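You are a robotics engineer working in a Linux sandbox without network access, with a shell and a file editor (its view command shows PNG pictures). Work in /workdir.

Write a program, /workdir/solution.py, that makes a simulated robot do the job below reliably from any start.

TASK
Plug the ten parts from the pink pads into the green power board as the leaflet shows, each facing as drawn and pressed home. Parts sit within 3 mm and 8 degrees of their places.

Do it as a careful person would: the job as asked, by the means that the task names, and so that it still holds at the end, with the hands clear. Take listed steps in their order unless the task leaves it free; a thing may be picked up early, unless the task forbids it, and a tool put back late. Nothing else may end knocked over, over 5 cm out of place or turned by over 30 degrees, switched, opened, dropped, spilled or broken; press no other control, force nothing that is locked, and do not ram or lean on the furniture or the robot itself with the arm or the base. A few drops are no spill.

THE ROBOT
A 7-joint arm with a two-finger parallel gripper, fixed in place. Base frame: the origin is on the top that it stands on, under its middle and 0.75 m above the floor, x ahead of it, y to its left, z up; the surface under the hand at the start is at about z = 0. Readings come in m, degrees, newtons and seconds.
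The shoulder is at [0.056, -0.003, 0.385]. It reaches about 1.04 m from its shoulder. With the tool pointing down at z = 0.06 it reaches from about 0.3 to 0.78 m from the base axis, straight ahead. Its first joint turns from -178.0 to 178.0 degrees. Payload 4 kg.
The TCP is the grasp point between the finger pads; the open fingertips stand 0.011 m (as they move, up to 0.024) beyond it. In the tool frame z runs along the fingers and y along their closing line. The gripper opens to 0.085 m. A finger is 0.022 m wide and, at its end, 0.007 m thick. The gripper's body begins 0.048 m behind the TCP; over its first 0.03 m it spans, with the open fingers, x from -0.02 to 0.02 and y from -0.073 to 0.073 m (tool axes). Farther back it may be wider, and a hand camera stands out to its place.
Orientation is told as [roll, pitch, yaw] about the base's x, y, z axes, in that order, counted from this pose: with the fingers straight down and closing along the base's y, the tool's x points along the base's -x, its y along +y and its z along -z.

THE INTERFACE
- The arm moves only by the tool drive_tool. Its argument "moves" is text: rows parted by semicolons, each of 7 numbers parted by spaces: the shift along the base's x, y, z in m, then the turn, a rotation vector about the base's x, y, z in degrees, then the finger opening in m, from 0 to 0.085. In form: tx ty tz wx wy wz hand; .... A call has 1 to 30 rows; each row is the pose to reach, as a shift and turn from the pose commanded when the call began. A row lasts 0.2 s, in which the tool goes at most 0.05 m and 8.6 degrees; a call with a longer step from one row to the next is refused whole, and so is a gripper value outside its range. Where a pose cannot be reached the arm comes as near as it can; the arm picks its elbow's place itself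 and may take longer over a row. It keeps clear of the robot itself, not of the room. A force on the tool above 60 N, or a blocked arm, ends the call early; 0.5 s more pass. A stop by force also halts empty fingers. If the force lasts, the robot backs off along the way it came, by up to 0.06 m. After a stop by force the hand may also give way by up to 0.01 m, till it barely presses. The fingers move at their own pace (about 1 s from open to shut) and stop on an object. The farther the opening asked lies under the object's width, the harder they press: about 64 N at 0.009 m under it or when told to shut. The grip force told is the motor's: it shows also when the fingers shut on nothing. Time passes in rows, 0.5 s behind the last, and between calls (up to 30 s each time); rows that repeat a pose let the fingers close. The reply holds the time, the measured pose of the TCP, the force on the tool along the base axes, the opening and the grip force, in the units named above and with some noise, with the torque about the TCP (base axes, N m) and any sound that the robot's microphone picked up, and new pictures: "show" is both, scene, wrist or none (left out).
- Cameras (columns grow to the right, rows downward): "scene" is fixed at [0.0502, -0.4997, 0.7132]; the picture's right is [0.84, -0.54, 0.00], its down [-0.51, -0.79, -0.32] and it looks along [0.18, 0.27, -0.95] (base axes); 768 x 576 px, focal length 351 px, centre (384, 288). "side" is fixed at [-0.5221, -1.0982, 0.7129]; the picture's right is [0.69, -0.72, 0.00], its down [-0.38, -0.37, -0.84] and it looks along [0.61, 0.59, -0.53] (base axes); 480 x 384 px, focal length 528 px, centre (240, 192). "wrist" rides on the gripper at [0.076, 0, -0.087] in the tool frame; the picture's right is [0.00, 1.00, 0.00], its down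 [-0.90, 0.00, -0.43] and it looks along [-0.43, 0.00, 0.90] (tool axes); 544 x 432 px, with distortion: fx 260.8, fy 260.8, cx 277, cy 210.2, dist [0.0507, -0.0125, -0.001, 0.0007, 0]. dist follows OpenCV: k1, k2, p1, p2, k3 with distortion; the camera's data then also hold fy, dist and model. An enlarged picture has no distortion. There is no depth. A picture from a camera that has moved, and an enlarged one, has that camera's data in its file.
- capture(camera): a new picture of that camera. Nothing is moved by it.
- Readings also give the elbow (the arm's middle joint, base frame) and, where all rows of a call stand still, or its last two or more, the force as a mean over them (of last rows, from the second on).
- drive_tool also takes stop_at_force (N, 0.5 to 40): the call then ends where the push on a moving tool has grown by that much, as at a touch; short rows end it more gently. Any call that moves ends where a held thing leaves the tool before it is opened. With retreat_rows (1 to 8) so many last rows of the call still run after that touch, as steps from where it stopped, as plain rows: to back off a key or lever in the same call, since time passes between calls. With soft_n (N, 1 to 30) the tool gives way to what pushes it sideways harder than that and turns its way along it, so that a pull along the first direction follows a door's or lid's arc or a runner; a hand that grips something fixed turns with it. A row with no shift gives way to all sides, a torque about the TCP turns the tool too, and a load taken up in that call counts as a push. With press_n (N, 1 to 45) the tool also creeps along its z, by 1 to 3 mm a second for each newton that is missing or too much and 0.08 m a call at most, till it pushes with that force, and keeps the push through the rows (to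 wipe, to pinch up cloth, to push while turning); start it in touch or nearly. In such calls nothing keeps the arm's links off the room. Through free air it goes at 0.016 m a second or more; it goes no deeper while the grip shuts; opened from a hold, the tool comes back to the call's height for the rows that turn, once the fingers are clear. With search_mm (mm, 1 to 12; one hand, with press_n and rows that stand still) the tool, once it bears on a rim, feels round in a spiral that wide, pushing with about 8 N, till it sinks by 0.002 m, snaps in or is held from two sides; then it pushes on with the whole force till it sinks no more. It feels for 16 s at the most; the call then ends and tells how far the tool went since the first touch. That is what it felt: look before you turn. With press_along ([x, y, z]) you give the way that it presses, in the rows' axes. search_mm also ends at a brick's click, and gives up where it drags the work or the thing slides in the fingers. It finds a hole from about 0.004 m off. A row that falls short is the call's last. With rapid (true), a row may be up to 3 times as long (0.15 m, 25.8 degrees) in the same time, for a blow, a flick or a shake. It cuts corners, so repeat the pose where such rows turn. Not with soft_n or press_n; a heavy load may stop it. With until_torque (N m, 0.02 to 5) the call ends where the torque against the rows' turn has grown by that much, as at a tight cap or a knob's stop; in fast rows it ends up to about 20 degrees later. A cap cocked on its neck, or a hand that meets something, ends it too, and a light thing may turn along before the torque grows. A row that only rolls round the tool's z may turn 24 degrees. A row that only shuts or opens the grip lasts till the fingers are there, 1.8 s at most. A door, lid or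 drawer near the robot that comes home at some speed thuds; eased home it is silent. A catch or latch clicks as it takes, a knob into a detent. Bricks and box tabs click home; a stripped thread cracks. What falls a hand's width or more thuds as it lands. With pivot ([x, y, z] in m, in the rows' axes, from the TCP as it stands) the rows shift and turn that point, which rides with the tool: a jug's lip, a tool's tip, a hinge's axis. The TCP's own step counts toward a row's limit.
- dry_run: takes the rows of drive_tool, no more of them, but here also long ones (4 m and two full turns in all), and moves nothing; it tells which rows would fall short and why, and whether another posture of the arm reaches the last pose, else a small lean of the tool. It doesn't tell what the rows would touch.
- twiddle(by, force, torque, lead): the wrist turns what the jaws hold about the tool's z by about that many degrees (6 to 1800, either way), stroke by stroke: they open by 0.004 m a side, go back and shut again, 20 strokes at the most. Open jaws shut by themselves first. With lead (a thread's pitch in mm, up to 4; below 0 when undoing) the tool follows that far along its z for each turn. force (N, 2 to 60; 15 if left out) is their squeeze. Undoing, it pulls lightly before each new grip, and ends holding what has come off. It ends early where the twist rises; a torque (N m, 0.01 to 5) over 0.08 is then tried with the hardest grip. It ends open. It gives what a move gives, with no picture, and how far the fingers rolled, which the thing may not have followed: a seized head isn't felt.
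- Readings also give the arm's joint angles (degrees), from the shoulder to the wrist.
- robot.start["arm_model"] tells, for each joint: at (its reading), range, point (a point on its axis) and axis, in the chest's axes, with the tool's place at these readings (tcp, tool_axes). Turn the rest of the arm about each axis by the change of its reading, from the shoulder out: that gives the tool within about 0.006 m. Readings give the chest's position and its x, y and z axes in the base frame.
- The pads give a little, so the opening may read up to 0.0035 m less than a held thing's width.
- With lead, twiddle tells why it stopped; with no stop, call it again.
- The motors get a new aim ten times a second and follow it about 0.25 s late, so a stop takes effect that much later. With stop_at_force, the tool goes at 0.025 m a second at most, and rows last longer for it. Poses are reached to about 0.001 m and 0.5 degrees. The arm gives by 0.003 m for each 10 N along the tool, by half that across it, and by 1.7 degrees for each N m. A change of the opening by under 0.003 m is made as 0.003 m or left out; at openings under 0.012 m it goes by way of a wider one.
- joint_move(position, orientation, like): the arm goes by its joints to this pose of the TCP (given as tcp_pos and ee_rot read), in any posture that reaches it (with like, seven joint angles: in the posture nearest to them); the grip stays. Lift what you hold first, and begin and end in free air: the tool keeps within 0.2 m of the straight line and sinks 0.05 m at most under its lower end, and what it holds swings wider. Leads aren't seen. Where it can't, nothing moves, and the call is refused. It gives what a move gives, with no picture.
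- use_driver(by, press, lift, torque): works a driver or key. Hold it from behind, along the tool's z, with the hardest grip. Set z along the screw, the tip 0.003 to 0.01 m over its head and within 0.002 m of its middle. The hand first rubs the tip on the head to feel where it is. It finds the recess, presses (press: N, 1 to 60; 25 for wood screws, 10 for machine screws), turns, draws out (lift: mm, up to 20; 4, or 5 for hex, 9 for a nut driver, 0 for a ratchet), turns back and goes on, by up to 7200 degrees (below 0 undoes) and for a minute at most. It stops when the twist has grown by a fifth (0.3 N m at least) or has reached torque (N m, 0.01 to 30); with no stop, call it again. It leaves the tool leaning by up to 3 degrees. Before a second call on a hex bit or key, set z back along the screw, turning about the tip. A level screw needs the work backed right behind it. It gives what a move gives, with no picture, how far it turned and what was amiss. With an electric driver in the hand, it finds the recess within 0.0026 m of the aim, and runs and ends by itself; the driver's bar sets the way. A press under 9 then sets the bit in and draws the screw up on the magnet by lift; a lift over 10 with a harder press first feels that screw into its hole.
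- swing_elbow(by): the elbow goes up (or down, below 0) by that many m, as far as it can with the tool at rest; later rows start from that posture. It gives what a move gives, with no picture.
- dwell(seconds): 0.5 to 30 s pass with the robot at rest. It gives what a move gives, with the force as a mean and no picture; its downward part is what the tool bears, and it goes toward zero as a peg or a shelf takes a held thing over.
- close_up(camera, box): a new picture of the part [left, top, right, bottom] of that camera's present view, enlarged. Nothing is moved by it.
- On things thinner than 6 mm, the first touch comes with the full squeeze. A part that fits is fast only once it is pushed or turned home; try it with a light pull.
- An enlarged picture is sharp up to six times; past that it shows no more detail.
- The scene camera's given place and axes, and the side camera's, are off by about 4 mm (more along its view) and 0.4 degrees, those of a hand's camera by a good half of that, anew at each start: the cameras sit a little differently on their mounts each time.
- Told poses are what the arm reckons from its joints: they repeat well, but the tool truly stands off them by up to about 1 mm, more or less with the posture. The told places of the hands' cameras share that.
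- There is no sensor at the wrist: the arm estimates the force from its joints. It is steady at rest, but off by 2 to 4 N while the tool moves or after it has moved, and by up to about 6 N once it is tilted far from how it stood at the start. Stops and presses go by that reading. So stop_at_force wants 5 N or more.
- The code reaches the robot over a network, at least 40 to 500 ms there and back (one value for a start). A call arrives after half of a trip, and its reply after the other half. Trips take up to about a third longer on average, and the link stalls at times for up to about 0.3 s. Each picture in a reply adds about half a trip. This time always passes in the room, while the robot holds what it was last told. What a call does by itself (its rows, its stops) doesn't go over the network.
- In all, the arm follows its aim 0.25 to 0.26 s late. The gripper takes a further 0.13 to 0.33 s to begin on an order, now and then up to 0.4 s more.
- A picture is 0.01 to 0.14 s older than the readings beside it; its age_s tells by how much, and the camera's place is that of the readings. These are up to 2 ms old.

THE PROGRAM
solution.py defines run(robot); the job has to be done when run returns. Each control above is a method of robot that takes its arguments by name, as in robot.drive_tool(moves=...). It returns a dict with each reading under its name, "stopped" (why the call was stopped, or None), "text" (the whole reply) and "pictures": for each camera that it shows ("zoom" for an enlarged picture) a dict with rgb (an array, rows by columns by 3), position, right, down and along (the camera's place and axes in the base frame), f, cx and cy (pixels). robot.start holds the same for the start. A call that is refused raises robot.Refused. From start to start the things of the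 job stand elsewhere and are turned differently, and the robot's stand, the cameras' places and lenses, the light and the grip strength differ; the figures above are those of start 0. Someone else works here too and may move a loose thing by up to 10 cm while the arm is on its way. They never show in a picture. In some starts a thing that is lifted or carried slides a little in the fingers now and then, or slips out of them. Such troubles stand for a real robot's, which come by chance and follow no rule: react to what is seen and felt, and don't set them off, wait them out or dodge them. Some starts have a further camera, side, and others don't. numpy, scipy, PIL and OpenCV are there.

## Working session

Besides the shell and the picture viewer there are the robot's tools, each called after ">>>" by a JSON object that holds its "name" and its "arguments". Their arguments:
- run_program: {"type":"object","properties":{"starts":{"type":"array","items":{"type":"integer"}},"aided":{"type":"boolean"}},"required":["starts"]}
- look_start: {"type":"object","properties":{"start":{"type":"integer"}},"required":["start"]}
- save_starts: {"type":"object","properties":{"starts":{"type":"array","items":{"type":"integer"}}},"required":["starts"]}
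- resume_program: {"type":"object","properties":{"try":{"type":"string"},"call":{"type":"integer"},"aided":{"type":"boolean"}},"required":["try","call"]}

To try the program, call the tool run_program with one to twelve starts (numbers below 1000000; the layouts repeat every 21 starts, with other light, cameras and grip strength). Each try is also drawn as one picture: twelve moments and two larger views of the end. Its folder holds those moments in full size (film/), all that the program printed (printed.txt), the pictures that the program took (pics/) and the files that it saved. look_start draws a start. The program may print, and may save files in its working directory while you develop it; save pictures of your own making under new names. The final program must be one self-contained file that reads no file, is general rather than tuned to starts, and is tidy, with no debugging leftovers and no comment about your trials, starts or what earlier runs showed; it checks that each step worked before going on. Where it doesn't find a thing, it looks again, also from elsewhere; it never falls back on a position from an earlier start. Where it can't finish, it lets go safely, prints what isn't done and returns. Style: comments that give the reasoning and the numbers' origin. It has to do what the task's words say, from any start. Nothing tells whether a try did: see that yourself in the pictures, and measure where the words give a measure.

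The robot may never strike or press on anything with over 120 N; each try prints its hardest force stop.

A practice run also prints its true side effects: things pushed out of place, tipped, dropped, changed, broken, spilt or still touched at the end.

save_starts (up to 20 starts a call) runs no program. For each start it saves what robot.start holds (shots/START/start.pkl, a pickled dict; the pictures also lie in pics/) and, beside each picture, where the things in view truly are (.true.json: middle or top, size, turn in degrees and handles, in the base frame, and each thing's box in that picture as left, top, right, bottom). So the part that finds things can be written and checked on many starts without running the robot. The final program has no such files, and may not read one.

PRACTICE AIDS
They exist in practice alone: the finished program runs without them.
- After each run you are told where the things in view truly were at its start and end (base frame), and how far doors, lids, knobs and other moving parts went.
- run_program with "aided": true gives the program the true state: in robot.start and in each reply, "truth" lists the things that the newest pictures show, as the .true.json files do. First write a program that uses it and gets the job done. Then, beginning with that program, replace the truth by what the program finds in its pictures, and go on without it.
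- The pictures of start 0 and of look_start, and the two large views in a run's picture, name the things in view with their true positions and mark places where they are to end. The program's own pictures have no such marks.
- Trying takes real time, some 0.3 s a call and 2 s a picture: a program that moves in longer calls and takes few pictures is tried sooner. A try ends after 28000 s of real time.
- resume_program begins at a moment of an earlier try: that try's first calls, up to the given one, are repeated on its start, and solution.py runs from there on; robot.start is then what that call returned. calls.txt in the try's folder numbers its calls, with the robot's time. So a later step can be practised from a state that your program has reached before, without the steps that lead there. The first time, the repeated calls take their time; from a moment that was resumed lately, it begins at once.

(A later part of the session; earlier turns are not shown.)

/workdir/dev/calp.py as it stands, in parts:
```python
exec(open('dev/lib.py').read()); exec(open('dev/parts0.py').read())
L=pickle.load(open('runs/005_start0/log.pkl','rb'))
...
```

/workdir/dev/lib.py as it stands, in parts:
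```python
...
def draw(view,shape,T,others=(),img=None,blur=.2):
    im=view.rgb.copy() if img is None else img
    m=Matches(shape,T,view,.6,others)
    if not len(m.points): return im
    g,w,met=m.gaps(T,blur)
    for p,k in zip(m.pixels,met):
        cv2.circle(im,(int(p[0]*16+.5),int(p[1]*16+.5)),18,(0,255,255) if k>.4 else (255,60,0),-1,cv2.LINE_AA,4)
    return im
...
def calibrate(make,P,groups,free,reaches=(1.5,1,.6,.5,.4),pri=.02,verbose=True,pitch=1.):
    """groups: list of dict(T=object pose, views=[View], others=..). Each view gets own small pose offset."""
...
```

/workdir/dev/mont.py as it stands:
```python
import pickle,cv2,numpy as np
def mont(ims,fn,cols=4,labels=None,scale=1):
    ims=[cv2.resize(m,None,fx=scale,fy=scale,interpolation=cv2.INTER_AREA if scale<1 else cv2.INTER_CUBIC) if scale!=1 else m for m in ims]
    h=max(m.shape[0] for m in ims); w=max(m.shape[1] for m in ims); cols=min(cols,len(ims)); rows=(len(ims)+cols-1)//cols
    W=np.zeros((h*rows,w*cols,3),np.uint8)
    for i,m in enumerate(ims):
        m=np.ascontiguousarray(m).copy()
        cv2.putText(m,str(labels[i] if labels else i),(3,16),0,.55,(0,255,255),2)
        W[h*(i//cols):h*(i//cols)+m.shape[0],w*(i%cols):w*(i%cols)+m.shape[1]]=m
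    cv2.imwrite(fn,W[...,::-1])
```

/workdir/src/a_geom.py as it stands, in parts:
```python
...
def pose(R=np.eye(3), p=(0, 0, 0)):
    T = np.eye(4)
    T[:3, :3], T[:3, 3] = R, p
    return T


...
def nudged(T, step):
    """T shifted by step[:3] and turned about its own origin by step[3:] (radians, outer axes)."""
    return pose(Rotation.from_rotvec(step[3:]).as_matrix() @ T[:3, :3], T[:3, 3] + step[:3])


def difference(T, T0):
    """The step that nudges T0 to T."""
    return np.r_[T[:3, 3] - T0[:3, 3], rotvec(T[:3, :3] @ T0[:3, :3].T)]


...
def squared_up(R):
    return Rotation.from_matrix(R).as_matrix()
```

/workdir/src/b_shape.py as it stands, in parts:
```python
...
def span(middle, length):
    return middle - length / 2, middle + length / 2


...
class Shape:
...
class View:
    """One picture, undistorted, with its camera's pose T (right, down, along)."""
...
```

```bash
cd /workdir; cat $(ls -d runs/* | tail -1)/printed.txt | cut -c1-190
```

```text
jm [-96.  36.  -0. 109.   0.  35. -88.] [-94.  36.   2. 109.  -3.  35. -85.] [-0.6  0.3 -0.3] [-0.02 -0.4  -0.1 ] 2.6 None
jm err [-0.6  0.3 -0.3] [-0.  -0.4 -0.1] z 159.7 F [1.7, 2.0, -1.0] gap 0.0852 0.1 t 2.6  
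[0.0003, 0, 0] err [-0.6 -0.1  0.1] [-0.  -0.3  0. ] z 160.1 F [1.7, 1.9, -1.1] gap 0.0852 0.1 t 3.5  
[0.0003, 0, 0] err [0.5 0.2 0.2] [-0.  -0.3  0. ] z 160.2 F [0.1, 3.2, -1.9] gap 0.0852 0.2 t 4.3  
[0.0003, 0, 0] err [0.1 0.  0.4] [-0.  -0.3  0. ] z 160.4 F [0.1, 3.2, -1.9] gap 0.0852 0.1 t 5.2  
[0, 0, 0] err [0.1 0.1 0.3] [-0.  -0.3  0. ] z 160.3 F [0.2, 3.1, -1.9] gap 0.0852 0.1 t 6.0  mean force: [0.18, 3.17, -1.88]
[0, 0, 0] err [0.1 0.1 0.3] [-0.  -0.3  0. ] z 160.3 F [0.1, 3.1, -1.8] gap 0.0852 0.1 t 6.9  mean force: [0.19, 3.16, -1.87]
[0, 0.001, 0] err [-0.1  0.2  0.3] [-0.  -0.3  0. ] z 160.3 F [0.3, 2.2, 1.0] gap 0.0852 0.0 t 7.7  
[0, -0.0003, 0] err [0.1 0.3 0. ] [-0.  -0.3  0. ] z 160.0 F [-0.7, 2.4, 1.4] gap 0.0852 0.1 t 8.5  
[0, 0, 0.0005] err [ 0.1  0.3 -0.4] [-0.  -0.3  0. ] z 160.1 F [-0.7, 2.4, 1.4] gap 0.0852 0.1 t 9.4  
[0, 0, -0.005] err [ 0.1  0.2 -0.1] [-0.  -0.3  0. ] z 155.4 F [0.1, -0.4, -0.2] gap 0.0852 0.1 t 10.2  
[0, 0, -0.005] err [ 0.1 -0.5 -0.1] [-0.  -0.3  0. ] z 150.4 F [-0.1, 1.6, -1.1] gap 0.0852 0.1 t 11.0  
[0, 0, -0.005] err [-0.2  0.5 -0.5] [-0.  -0.3  0. ] z 145.0 F [0.5, 0.7, -0.2] gap 0.0852 0.1 t 11.8  
[0, 0, -0.03] err [-0.  -0.1 -0.1] [-0.  -0.3  0. ] z 115.4 F [0.8, 1.7, 0.0] gap 0.0852 0.0 t 12.7  
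g0.085 err [0.1 0.1 0.3] [-0.  -0.3  0. ] z 115.8 F [0.4, 2.1, -1.2] gap 0.0852 0.0 t 13.5  mean force: [0.32, 2.11, -1.23]
g0.05 err [0.1 0.1 0.2] [-0.  -0.3  0. ] z 115.7 F [0.4, 2.1, -1.3] gap 0.0504 0.1 t 15.5  mean force: [0.35, 2.12, -1.27]
g0.02 err [0.1 0.1 0.2] [-0.  -0.3  0. ] z 115.7 F [0.3, 2.2, -1.3] gap 0.0204 0.0 t 17.3  mean force: [0.36, 2.14, -1.27]
g0.008 err [0.1 0.1 0.1] [-0.  -0.3  0. ] z 115.6 F [0.3, 2.2, -1.3] gap 0.0087 0.0 t 19.1  mean force: [0.35, 2.14, -1.26]
g0 err [0.1 0.1 0.1] [-0.  -0.3  0. ] z 115.6 F [0.4, 2.1, -1.2] gap 0.0 51.3 t 20.5  mean force: [0.34, 2.13, -1.24]
above err [ 0.1 -0.2 -0.1] [-0.1 -0.1 -0. ] z 29.9 F [-1.3, 1.1, 1.5] gap 0.0 51.3 t 23.6  
touch err [0.1 0.  0.1] [-0.1 -0.1 -0.1] z 29.1 F [-0.3, 0.8, 0.4] gap 0.0 51.4 t 24.8  mean force: [-0.15, 0.79, 0.22]
touch err [-0.1  0.   0. ] [-0.1 -0.1 -0.1] z 28.0 F [1.1, 0.4, -0.4] gap 0.0 51.4 t 26.0  mean force: [1.18, 0.33, -0.25]
touch err [ 0.1  0.1 -0.2] [-0.1 -0.1 -0.1] z 26.8 F [1.2, 1.2, 0.1] gap 0.0 51.1 t 27.2  mean force: [1.05, 1.13, 0.15]
touch err [ 0.  -0.2 -0.1] [-0.1 -0.1 -0.1] z 25.9 F [1.9, 1.0, -0.4] gap 0.0 51.1 t 28.5  mean force: [1.85, 1.02, -0.49]
touch err [0. 0. 0.] [-0.1 -0.1 -0.1] z 25.0 F [1.7, 0.3, -0.9] gap 0.0 51.5 t 29.7  mean force: [1.77, 0.23, -0.79]
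touch err [ 0.  -0.1 -0.1] [-0.1 -0.1 -0.1] z 23.9 F [3.3, -0.5, -0.2] gap 0.0 51.6 t 30.9  mean force: [3.2, -0.53, -0.24]
touch err [ 0.  -0.3  0.8] [-0.1 -0.1 -0.1] z 23.8 F [3.2, -0.4, 2.2] gap 0.0 51.0 t 32.1  mean force: [3.07, -0.31, 1.89]
touch err [ 0.  -0.3  1.8] [-0.1  0.  -0.1] z 23.8 F [3.3, 0.6, 4.3] gap 0.0 51.0 t 33.4  mean force: [3.3, 0.61, 4.25]
touch err [ 0.  -0.3  2.8] [-0.1  0.  -0.1] z 23.8 F [3.5, 1.4, 6.1] gap 0.0 51.5 t 34.6  mean force: [3.44, 1.4, 6.17]
 err [-0.1  0.4  0.6] [-0.1  0.  -0.1] z 161.6 F [0.4, 0.5, -0.4] gap 0.0495 0.2 t 36.2  
jm [-94.  35.  -9. 137.  17.  15. -23.] [-94.  35.  -9. 137.  16.  15. -21.] [-0.4  0.2  0.3] [-0.01 -0.3   0.07] 40.0 None
pre err [-0.2  0.6 -0.2] [-0.1 -0.1 -0. ] z 73.0 F [0.1, -0.2, -1.1] gap 0.0456 0.1 t 42.5  
at err [-0.  -0.2 -0.5] [-0.1 -0.1 -0. ] z 42.7 F [0.7, 1.5, 0.1] gap 0.0456 0.1 t 44.2  
shut err [-0.   0.  -0.3] [-0.1 -0.1 -0. ] z 42.9 F [1.0, 1.8, 0.8] gap 0.0339 24.4 t 45.8  mean force: [0.88, 1.66, 0.63]
lift err [-0.2  0.   0.3] [-0.1 -0.1 -0. ] z 46.5 F [1.4, 0.1, -0.6] gap 0.0339 24.4 t 47.2  mean force: [1.1, 0.41, -0.49]
lift err [0.2 0.  0.1] [-0.1 -0.1 -0. ] z 49.3 F [1.5, 0.2, -0.3] gap 0.0339 24.4 t 48.5  mean force: [1.43, 0.37, -0.46]
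lift err [-0.1  0.2 -0.2] [-0.1 -0.1 -0. ] z 52.0 F [-0.6, -0.3, 1.1] gap 0.0339 24.2 t 49.7  mean force: [-0.5, 0.12, 1.28]
up err [-0.  -0.1  0.5] [-0.1 -0.1 -0. ] z 132.7 F [2.0, 0.5, -0.2] gap 0.0339 24.4 t 50.9  
jm [-105.   38.   -0.  121.  -15.   23.  -65.] [-103.   38.    2.  121.  -19.   23.  -61.] [-0.3  0.1  0. ] [-0.01 -0.2   0.2 ] 54.2 None
over err [-0.4  0.2 -0.6] [-0.  -0.2  0.2] z 65.8 F [-0.9, 1.1, -0.6] gap 0.0339 24.5 t 55.8  
in 9 err [-0.3  0.2 -0.6] [-0.  -0.1  0.3] z 64.8 F [0.8, 0.5, -0.4] gap 0.0339 24.2 t 57.4  mean force: [0.32, 0.52, -0.61]
in 8 err [-0.3  0.2 -0.6] [-0.  -0.1  0.3] z 63.8 F [-0.8, 1.3, -1.5] gap 0.0339 23.9 t 58.6  mean force: [-0.84, 0.94, -1.4]
in 7 err [-1.   0.   0.2] [-0.1  0.   0.2] z 63.6 F [-1.7, 0.6, 2.7] gap 0.0339 24.3 t 59.9  mean force: [-1.46, 0.27, 1.04]
in 6 err [-0.9  0.   1.1] [-0.1  0.   0.2] z 63.5 F [-2.4, 0.0, 2.5] gap 0.0339 24.3 t 61.1  mean force: [-2.28, 0.1, 2.5]
in 5 err [-0.8  0.   1.6] [-0.1  0.1  0.2] z 63.0 F [-3.3, 0.2, 4.6] gap 0.0339 24.4 t 62.3  mean force: [-3.41, 0.27, 4.62]
in 4 err [-0.8 -0.2  2.2] [-0.1  0.1  0.2] z 62.6 F [-3.4, 0.8, 5.3] gap 0.0339 24.0 t 63.5  mean force: [-3.18, 0.94, 5.27]
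in 3 err [-0.9 -0.2  2.9] [-0.1  0.1  0.2] z 62.3 F [-4.6, 0.7, 6.7] gap 0.0339 24.3 t 64.8  mean force: [-4.54, 0.63, 6.74]
in 2 err [-0.9 -0.3  3.6] [-0.1  0.1  0.2] z 62.0 F [-3.0, 1.5, 9.0] gap 0.0339 24.3 t 66.0  mean force: [-3.12, 1.6, 9.17]
in 1 err [-0.9 -0.3  4.5] [-0.1  0.1  0.2] z 61.9 F [-3.1, 1.9, 10.0] gap 0.0339 24.2 t 67.2  mean force: [-3.14, 1.83, 9.95]
in 0 err [-1.5 -0.2  4.7] [-0.1  0.2  0.2] z 61.1 F [-3.4, 3.7, 12.1] gap 0.0327 18.3 t 68.5  mean force: [-3.56, 3.56, 11.8]
in -1 err [-1.5 -0.3  5.4] [-0.1  0.2  0.2] z 60.8 F [-2.5, 3.7, 14.0] gap 0.0327 18.6 t 69.7  mean force: [-2.61, 3.69, 13.92]
in -2 err [-1.5 -0.3  6.4] [-0.1  0.1  0.2] z 60.8 F [-2.6, 3.8, 14.5] gap 0.0327 18.1 t 70.9  mean force: [-2.65, 3.87, 14.58]
in -3 err [-1.5 -0.4  7.2] [-0.1  0.1  0.2] z 60.6 F [-2.2, 3.5, 18.2] gap 0.0327 18.8 t 72.1  mean force: [-2.21, 3.42, 18.11]
in -4 err [-1.3 -0.5  8.1] [-0.1  0.1  0.2] z 60.5 F [-2.8, 3.7, 20.4] gap 0.0327 19.0 t 73.4  mean force: [-2.78, 3.68, 20.33]
in -5 err [-1.3 -0.6  8.9] [-0.1  0.1  0.2] z 60.3 F [-2.8, 4.3, 23.0] gap 0.0327 18.9 t 74.6  mean force: [-2.74, 4.32, 22.94]
in -6 err [-1.4 -0.7  9.7] [-0.1  0.1  0.2] z 60.1 F [-2.9, 4.7, 25.4] gap 0.0327 17.9 t 75.8  mean force: [-2.78, 4.76, 25.28]
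in -7 err [-1.4 -0.7  8.9] [-0.1  0.   0.2] z 58.3 F [-3.8, 4.8, 23.0] gap 0.0327 18.5 t 77.0  mean force: [-3.71, 4.79, 23.28]
in -8 err [-1.4 -0.7  9.9] [-0.1  0.   0.2] z 58.3 F [-3.7, 4.8, 23.0] gap 0.0327 17.9 t 78.2  mean force: [-3.76, 4.83, 23.07]
in -9 err [-1.4 -0.7 10.6] [-0.1  0.   0.2] z 58.0 F [-4.3, 4.7, 27.3] gap 0.0327 18.0 t 79.5  mean force: [-4.33, 4.78, 27.26]
in -10 err [-1.3 -0.7 11.5] [-0.1  0.2  0.1] z 57.9 F [-4.5, 4.2, 27.9] gap 0.0327 18.4 t 80.7  mean force: [-4.56, 4.53, 28.87]
in -11 err [-1.3 -0.8 12.5] [-0.1  0.2  0.1] z 57.9 F [-4.4, 4.5, 30.3] gap 0.0327 18.3 t 81.9  mean force: [-4.42, 4.65, 30.35]
in -12 err [-1.3 -0.8 13.4] [-0.1  0.2  0.1] z 57.8 F [-4.3, 5.1, 32.7] gap 0.0327 18.5 t 83.2  mean force: [-4.33, 5.06, 32.75]
in -13 err [-1.3 -0.8 14.4] [ 0.   0.2 -0. ] z 57.8 F [-4.3, 5.4, 35.2] gap 0.0327 18.8 t 84.4  mean force: [-4.25, 5.48, 35.2]
in -14 err [-1.3 -0.8 15.4] [ 0.   0.2 -0. ] z 57.8 F [-4.1, 5.9, 37.7] gap 0.0327 18.2 t 85.6  mean force: [-4.17, 5.9, 37.61]
in -15 err [-1.3 -0.9 16.1] [ 0.   0.3 -0. ] z 57.5 F [-4.0, 6.3, 40.0] gap 0.0327 18.1 t 86.8  mean force: [-4.07, 6.32, 40.02]
in -16 err [-1.3 -1.  17. ] [ 0.   0.3 -0. ] z 57.4 F [-3.7, 6.8, 43.5] gap 0.0327 17.9 t 88.1  mean force: [-3.97, 6.78, 42.47]
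relax err [-1.2 -0.9  1.1] [-0.1  0.4 -0. ] z 57.5 F [-3.7, -2.5, 3.2] gap 0.0327 18.2 t 89.7  mean force: [-3.43, -2.5, 3.62]
pull err [-1.2 -0.9  0.2] [-0.1  0.4  0.1] z 57.6 F [-4.5, -1.1, 1.0] gap 0.0327 18.1 t 90.9  mean force: [-4.51, -1.14, 1.0]
pull err [-1.2 -0.8 -0.8] [-0.1  0.4  0.1] z 57.6 F [-4.6, -1.5, -1.5] gap 0.0327 17.7 t 92.1  mean force: [-4.62, -1.46, -1.2]
jm [-99.  34.   0. 137.   2.  14.   3.] [-100.   34.   -1.  137.    4.   14.    2.] [-0.   0.2  0.1] [ 0.19 -0.11 -0.04] 100.7 None
pre err [-0.2  0.2 -0.2] [ 0.3 -0.1 -0. ] z 72.8 F [-0.7, -0.9, 0.2] gap 0.0276 0.1 t 103.2  
at err [-0.1 -0.3 -0.3] [ 0.2 -0.1 -0. ] z 42.7 F [0.8, 0.9, 0.5] gap 0.0276 0.1 t 104.6  
shut err [-0.   0.1 -0.3] [ 0.2 -0.1 -0. ] z 42.7 F [0.6, 0.9, 0.5] gap 0.0156 24.8 t 106.3  mean force: [0.63, 0.93, 0.54]
lift err [ 0.1  0.1 -0.4] [ 0.2 -0.1 -0. ] z 45.6 F [-0.4, 2.9, -0.1] gap 0.0156 25.4 t 107.7  mean force: [-0.1, 2.7, -0.07]
lift err [-0.   0.1  0. ] [ 0.2 -0.1 -0. ] z 49.0 F [-0.4, 3.0, 0.1] gap 0.0156 25.3 t 108.9  mean force: [-0.36, 2.77, 0.1]
lift err [0.1 0.3 0.1] [ 0.2 -0.1 -0. ] z 52.1 F [-0.7, -0.6, -0.5] gap 0.0156 25.3 t 110.2  mean force: [-0.53, -0.42, -0.33]
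up err [-0.2  0.3  0.6] [-0.  0. -0.] z 132.6 F [2.0, 1.3, -0.3] gap 0.0156 25.0 t 111.4  
jm [-91.  43.   0. 105.  -1.  38.  -3.] [-98.  33.  -1. 131.   2.  22.   2.] [-36.6 140.   11.8] [-0.3   0.02  0.5 ] 113.1 the held thing left the tool; the commanded pose is now the measure
over err [-37.  142.6  11.6] [-0.   0.   0.5] z 78.0 F [-1.1, 1.3, 0.1] gap 0.0105 0.0 t 114.8  
in 9 err [-37.  142.6  12.2] [-0.1  0.   0.5] z 77.6 F [0.2, -0.4, 0.5] gap 0.0105 0.1 t 116.4  mean force: [0.21, -0.28, 0.47]
in 8 err [-37.  142.7  12.1] [-0.1  0.   0.5] z 76.5 F [-0.6, -0.3, 0.5] gap 0.0105 0.0 t 117.6  mean force: [-0.63, -0.29, 0.41]
in 7 err [-37.1 142.5  11.9] [-0.1  0.   0.5] z 75.3 F [0.4, 1.7, 1.4] gap 0.0105 0.0 t 118.8  mean force: [0.5, 1.57, 1.33]
in 6 err [-37.1 142.5  12. ] [-0.1  0.   0.5] z 74.4 F [1.1, 0.4, -0.3] gap 0.0105 0.0 t 120.1  mean force: [1.16, 0.42, -0.3]
in 5 err [-37.  142.5  12. ] [-0.1  0.   0.5] z 73.4 F [1.5, 0.8, 0.6] gap 0.0105 0.1 t 121.3  mean force: [1.48, 0.99, 0.37]
in 4 err [-37.1 142.5  11.8] [-0.1  0.   0.5] z 72.2 F [2.1, 2.2, -0.8] gap 0.0105 0.1 t 122.5  mean force: [2.06, 2.12, -0.8]
in 3 err [-36.8 142.4  12. ] [-0.1  0.   0.5] z 71.4 F [2.7, 1.8, 0.1] gap 0.0105 0.0 t 123.7  mean force: [2.52, 1.72, 0.05]
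in 2 err [-37.  142.6  12.1] [-0.1  0.   0.5] z 70.5 F [1.4, 0.3, 0.5] gap 0.0105 0.1 t 125.0  mean force: [1.42, 0.22, 0.5]
in 1 err [-36.8 142.5  12. ] [-0.1  0.   0.5] z 69.4 F [0.6, 1.5, -0.5] gap 0.0105 0.1 t 126.2  mean force: [0.77, 1.55, -0.58]
in 0 err [-37.1 142.5  11.7] [-0.1  0.   0.5] z 68.1 F [0.7, 1.5, 1.4] gap 0.0105 0.0 t 127.4  mean force: [0.63, 1.49, 1.42]
in -1 err [-36.9 142.6  11.7] [-0.1  0.   0.5] z 67.1 F [-1.2, 1.7, -0.6] gap 0.0105 0.0 t 128.7  mean force: [-1.11, 1.79, -0.59]
in -2 err [-37.  142.5  12. ] [-0.1  0.   0.5] z 66.4 F [1.0, 1.9, -0.1] gap 0.0105 0.0 t 129.9  mean force: [0.71, 1.87, -0.13]
in -3 err [-36.9 142.4  11.9] [-0.1  0.   0.5] z 65.3 F [-0.3, 1.6, -0.5] gap 0.0105 0.0 t 131.2  mean force: [-0.18, 1.51, -0.44]
in -4 err [-37.  142.6  11.7] [-0.1  0.   0.5] z 64.1 F [0.2, 0.5, 1.1] gap 0.0105 0.0 t 132.4  mean force: [0.1, 0.52, 1.04]
in -5 err [-36.8 142.7  11.8] [-0.1  0.   0.5] z 63.2 F [0.0, 0.4, 0.2] gap 0.0105 0.2 t 133.8  mean force: [0.15, 0.38, 0.28]
in -6 err [-36.9 142.5  11.8] [-0.1  0.   0.5] z 62.2 F [-0.2, -1.1, 0.6] gap 0.0105 0.1 t 135.0  mean force: [-0.16, -1.04, 0.62]
in -7 err [-37.1 142.5  11.9] [-0.1  0.   0.5] z 61.3 F [0.7, 0.0, 0.7] gap 0.0105 0.1 t 136.2  mean force: [0.65, -0.07, 0.55]
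in -8 err [-36.9 142.5  11.7] [-0.1  0.   0.5] z 60.1 F [-0.3, 0.7, -0.6] gap 0.0105 0.1 t 137.5  mean force: [-0.26, 0.59, -0.26]
in -9 err [-37.1 142.4  11.6] [-0.1  0.   0.5] z 59.0 F [-0.4, 0.6, 0.1] gap 0.0105 0.0 t 138.7  mean force: [-0.45, 0.65, 0.17]
in -10 err [-37.1 142.5  11.7] [-0.1  0.   0.5] z 58.1 F [1.5, 1.0, 0.3] gap 0.0105 0.0 t 139.9  mean force: [1.53, 0.98, 0.22]
in -11 err [-37.1 142.5  11.6] [-0.1  0.   0.5] z 57.0 F [-0.8, 0.7, 0.7] gap 0.0105 0.1 t 141.2  mean force: [-0.51, 0.64, 0.66]
in -12 err [-37.1 142.5  11.7] [-0.1  0.   0.5] z 56.1 F [0.6, 1.5, -0.5] gap 0.0105 0.1 t 142.4  mean force: [0.5, 1.55, -0.52]
in -13 err [-37.1 142.5  11.7] [-0.1  0.   0.5] z 55.1 F [-0.5, 1.3, -1.8] gap 0.0105 0.2 t 143.6  mean force: [-0.5, 1.27, -1.82]
in -14 err [-37.  142.6  11.6] [-0.1  0.   0.5] z 54.0 F [0.3, 1.0, -0.9] gap 0.0105 0.0 t 144.8  mean force: [0.0, 0.74, -0.94]
in -15 err [-36.8 142.7  11.6] [-0.1  0.   0.5] z 53.0 F [0.6, 1.3, -1.0] gap 0.0105 0.1 t 146.1  mean force: [0.56, 1.19, -1.04]
in -16 err [-37.  142.5  11.6] [-0.1  0.   0.5] z 52.0 F [0.2, -1.9, 0.9] gap 0.0105 0.0 t 147.3  mean force: [0.25, -1.35, 0.45]
relax err [-37.  142.4  11.8] [-0.1  0.   0.5] z 68.2 F [1.0, -0.5, -0.3] gap 0.0105 0.1 t 148.9  mean force: [0.9, -0.11, -0.12]
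pull err [-37.1 142.3  11.7] [-0.1  0.   0.5] z 69.1 F [-0.7, 1.4, 0.6] gap 0.0105 0.0 t 150.1  mean force: [-0.55, 1.48, 0.6]
pull err [-37.1 142.3  11.6] [-0.1  0.   0.5] z 70.0 F [-0.5, 0.8, -0.4] gap 0.0105 0.0 t 151.4  mean force: [-0.66, 0.68, -0.46]
```

```bash
cd /workdir; python3 -c "
exec(open('dev/mont.py').read())
L=pickle.load(open('runs/006_start0/log.pkl','rb'))
print([(i,l['tag']) for i,l in enumerate(L)])
I=[0,1,2,4,5,6,9,11,12,14,15,16,17,18,19,22]
mont([cv2.resize(L[i]['z']['rgb'],(480,384),interpolation=cv2.INTER_AREA) for i in I],'pics/m1.png',4,I)
"
```

```text
[(0, 'fing'), (1, 'side'), (2, 'scene'), (3, 'fing'), (4, 'fing'), (5, 'side'), (6, 'scene'), (7, 'fing'), (8, 'fing'), (9, 'closed'), (10, 'display open'), (11, 'display shut'), (12, 'display up'), (13, 'display up'), (14, 'side'), (15, 'display over'), (16, 'side'), (17, 'display in'), (18, 'side'), (19, 'display after'), (20, 'driver open'), (21, 'driver shut'), (22, 'driver up'), (23, 'driver up'), (24, 'side'), (25, 'driver over'), (26, 'side'), (27, 'driver in'), (28, 'side'), (29, 'driver after')]
```

View /workdir/pics/m1.png

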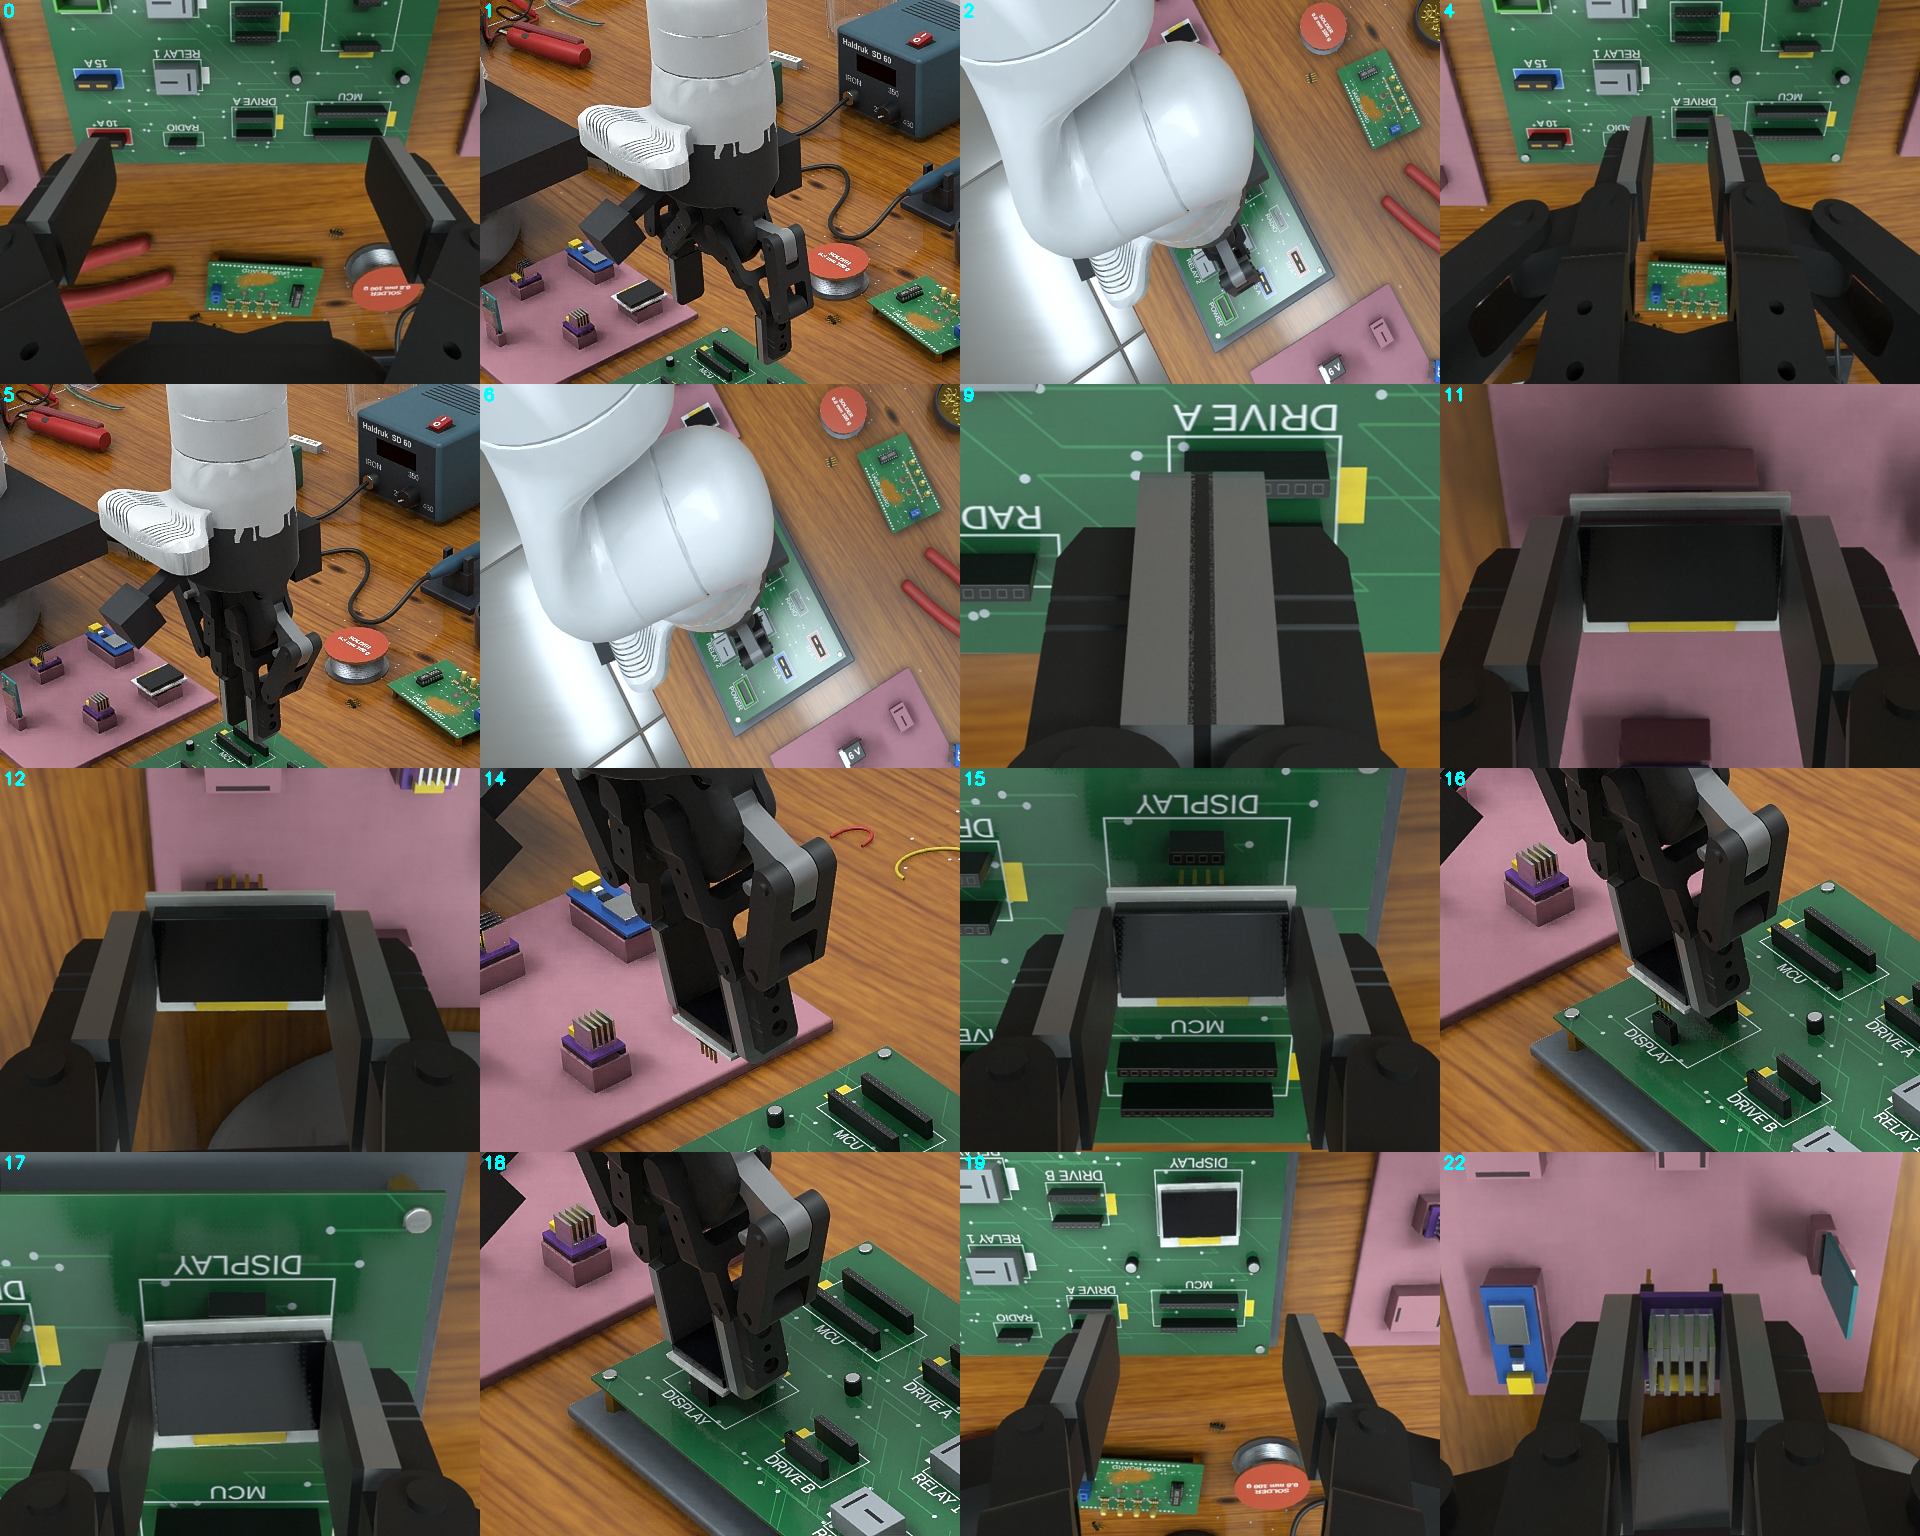

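```bash
cd /workdir
cat > dev/calf.py <<'E'
exec(open('dev/lib.py').read()); exec(open('dev/parts0.py').read())
L=pickle.load(open('runs/006_start0/log.pkl','rb'))
CAM=pose(squared_up(np.array([[0,1,0],[-.9026,0,-.4305],[-.4305,0,.9026]]).T),[76,0,-87])
def toolT(l):
    v=View(l['z']); R=v.told[:3,:3]@CAM[:3,:3].T; return pose(R,np.array(l['tcp'])*1000)
for i in (0,3,9,12,15,22):
    l=L[i]; v=View(l['z']); R=Rotation.from_euler('xyz',l['rot'],degrees=True).as_matrix()@np.diag([-1.,1,-1]); T=pose(R,np.array(l['tcp'])*1000); print(difference(inv(T)@v.told,CAM)*[1,1,1,57.3,57.3,57.3])
def tip(g): return 11+np.sqrt(57.5**2-(37-(85-g)/2)**2)-44-.3
P=dict(w=22,t=7.5,l=37.5,r=1.2)
X=nudged(np.eye(4),np.r_[.11,.89,-.31,np.radians([-.1,-.07,.2])])
ims=[]
for i in (0,3,4,7,9,12,15,22):
    l=L[i]; g=l['gap']*1000; v=View(l['z'],X); T0=v.told@inv(CAM)
    def make(P):
        g_=P['g']
        return [box(span(0,P['w']),sorted((s*(g_/2+P['r']),s*(g_/2+P['t']))),(tip(g)-P['l'],tip(g)),'grey',0) for s in(1,-1)]
    Q=dict(P,g=g)
    S=Shape(make(Q)); T,q,H=fit(S,T0,[v],(2.5,1.5,1,.6),prior=(T0,np.diag([.1]*3+[1e6]*3)))
    G=[dict(T=T,views=[v],sd=[.01]*3+[1e-5]*3)]
    Q=calibrate(make,Q,G,['t','l','r'],(1,.7,.5)); S=Shape(make(Q))
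    T,q,H=fit(S,G[0]['T'],[v],(1,.6),prior=(T0,np.diag([.1]*3+[1e6]*3)))
    print(i,g,round(q,2),difference(inv(T0)@T,np.eye(4))*[1,1,1,57.3,57.3,57.3])
    ims.append(draw(v,S,T))
mont([ims[k] for k in (0,2,4,7)],'pics/m1.png',2)
E
python3 dev/calf.py
```

```text
[-1.29  0.41 -0.99 -0.01  0.01  0.02]
[-1.29  0.51 -1.09 -0.02  0.    0.02]
[-1.29  0.41 -1.09 -0.02  0.01  0.02]
[-0.88 -0.99 -0.99  0.02  0.01  0.05]
[-1.51  0.74 -1.26 -0.06  0.02 -0.01]
[-0.5  -0.76 -0.97  0.09  0.03 -0.01]
t=7.53(18) l=37.66(16) r=0.74(13)
0 85.2 0.63 [-0.62 -0.01  1.5  -0.01 -0.02  0.  ]
t=8.01(17) l=37.28(26) r=0.85(11)
3 50.4 0.56 [-2.31 -0.01  2.59  0.01 -0.02 -0.01]
t=7.26(14) l=36.69(46) r=0.32(7)
4 20.400000000000002 0.62 [-2.09  0.02  1.61 -0.03 -0.01 -0.01]
t=6.66(21) l=37.73(63) r=1.11(9)
7 8.7 0.47 [-5.11  0.82  6.63  0.01 -0.02  0.05]
t=7.36(34) l=37.26(69) r=0.88(4)
9 0.0 0.68 [-17.72  -0.06  20.98  -0.    -0.     0.  ]
t=6.45(20) l=34.97(38) r=-0.34(12)
12 33.9 0.66 [-0.83 -0.01 -0.85 -0.   -0.02  0.  ]
t=5.81(23) l=34.73(41) r=0.63(17)
15 33.9 0.48 [-1.4   0.81 -0.29 -0.01 -0.01 -0.  ]
t=7.84(21) l=39.49(56) r=1.86(12)
22 15.6 0.49 [-11.58   0.91  16.59  -0.03   0.02  -0.02]
```

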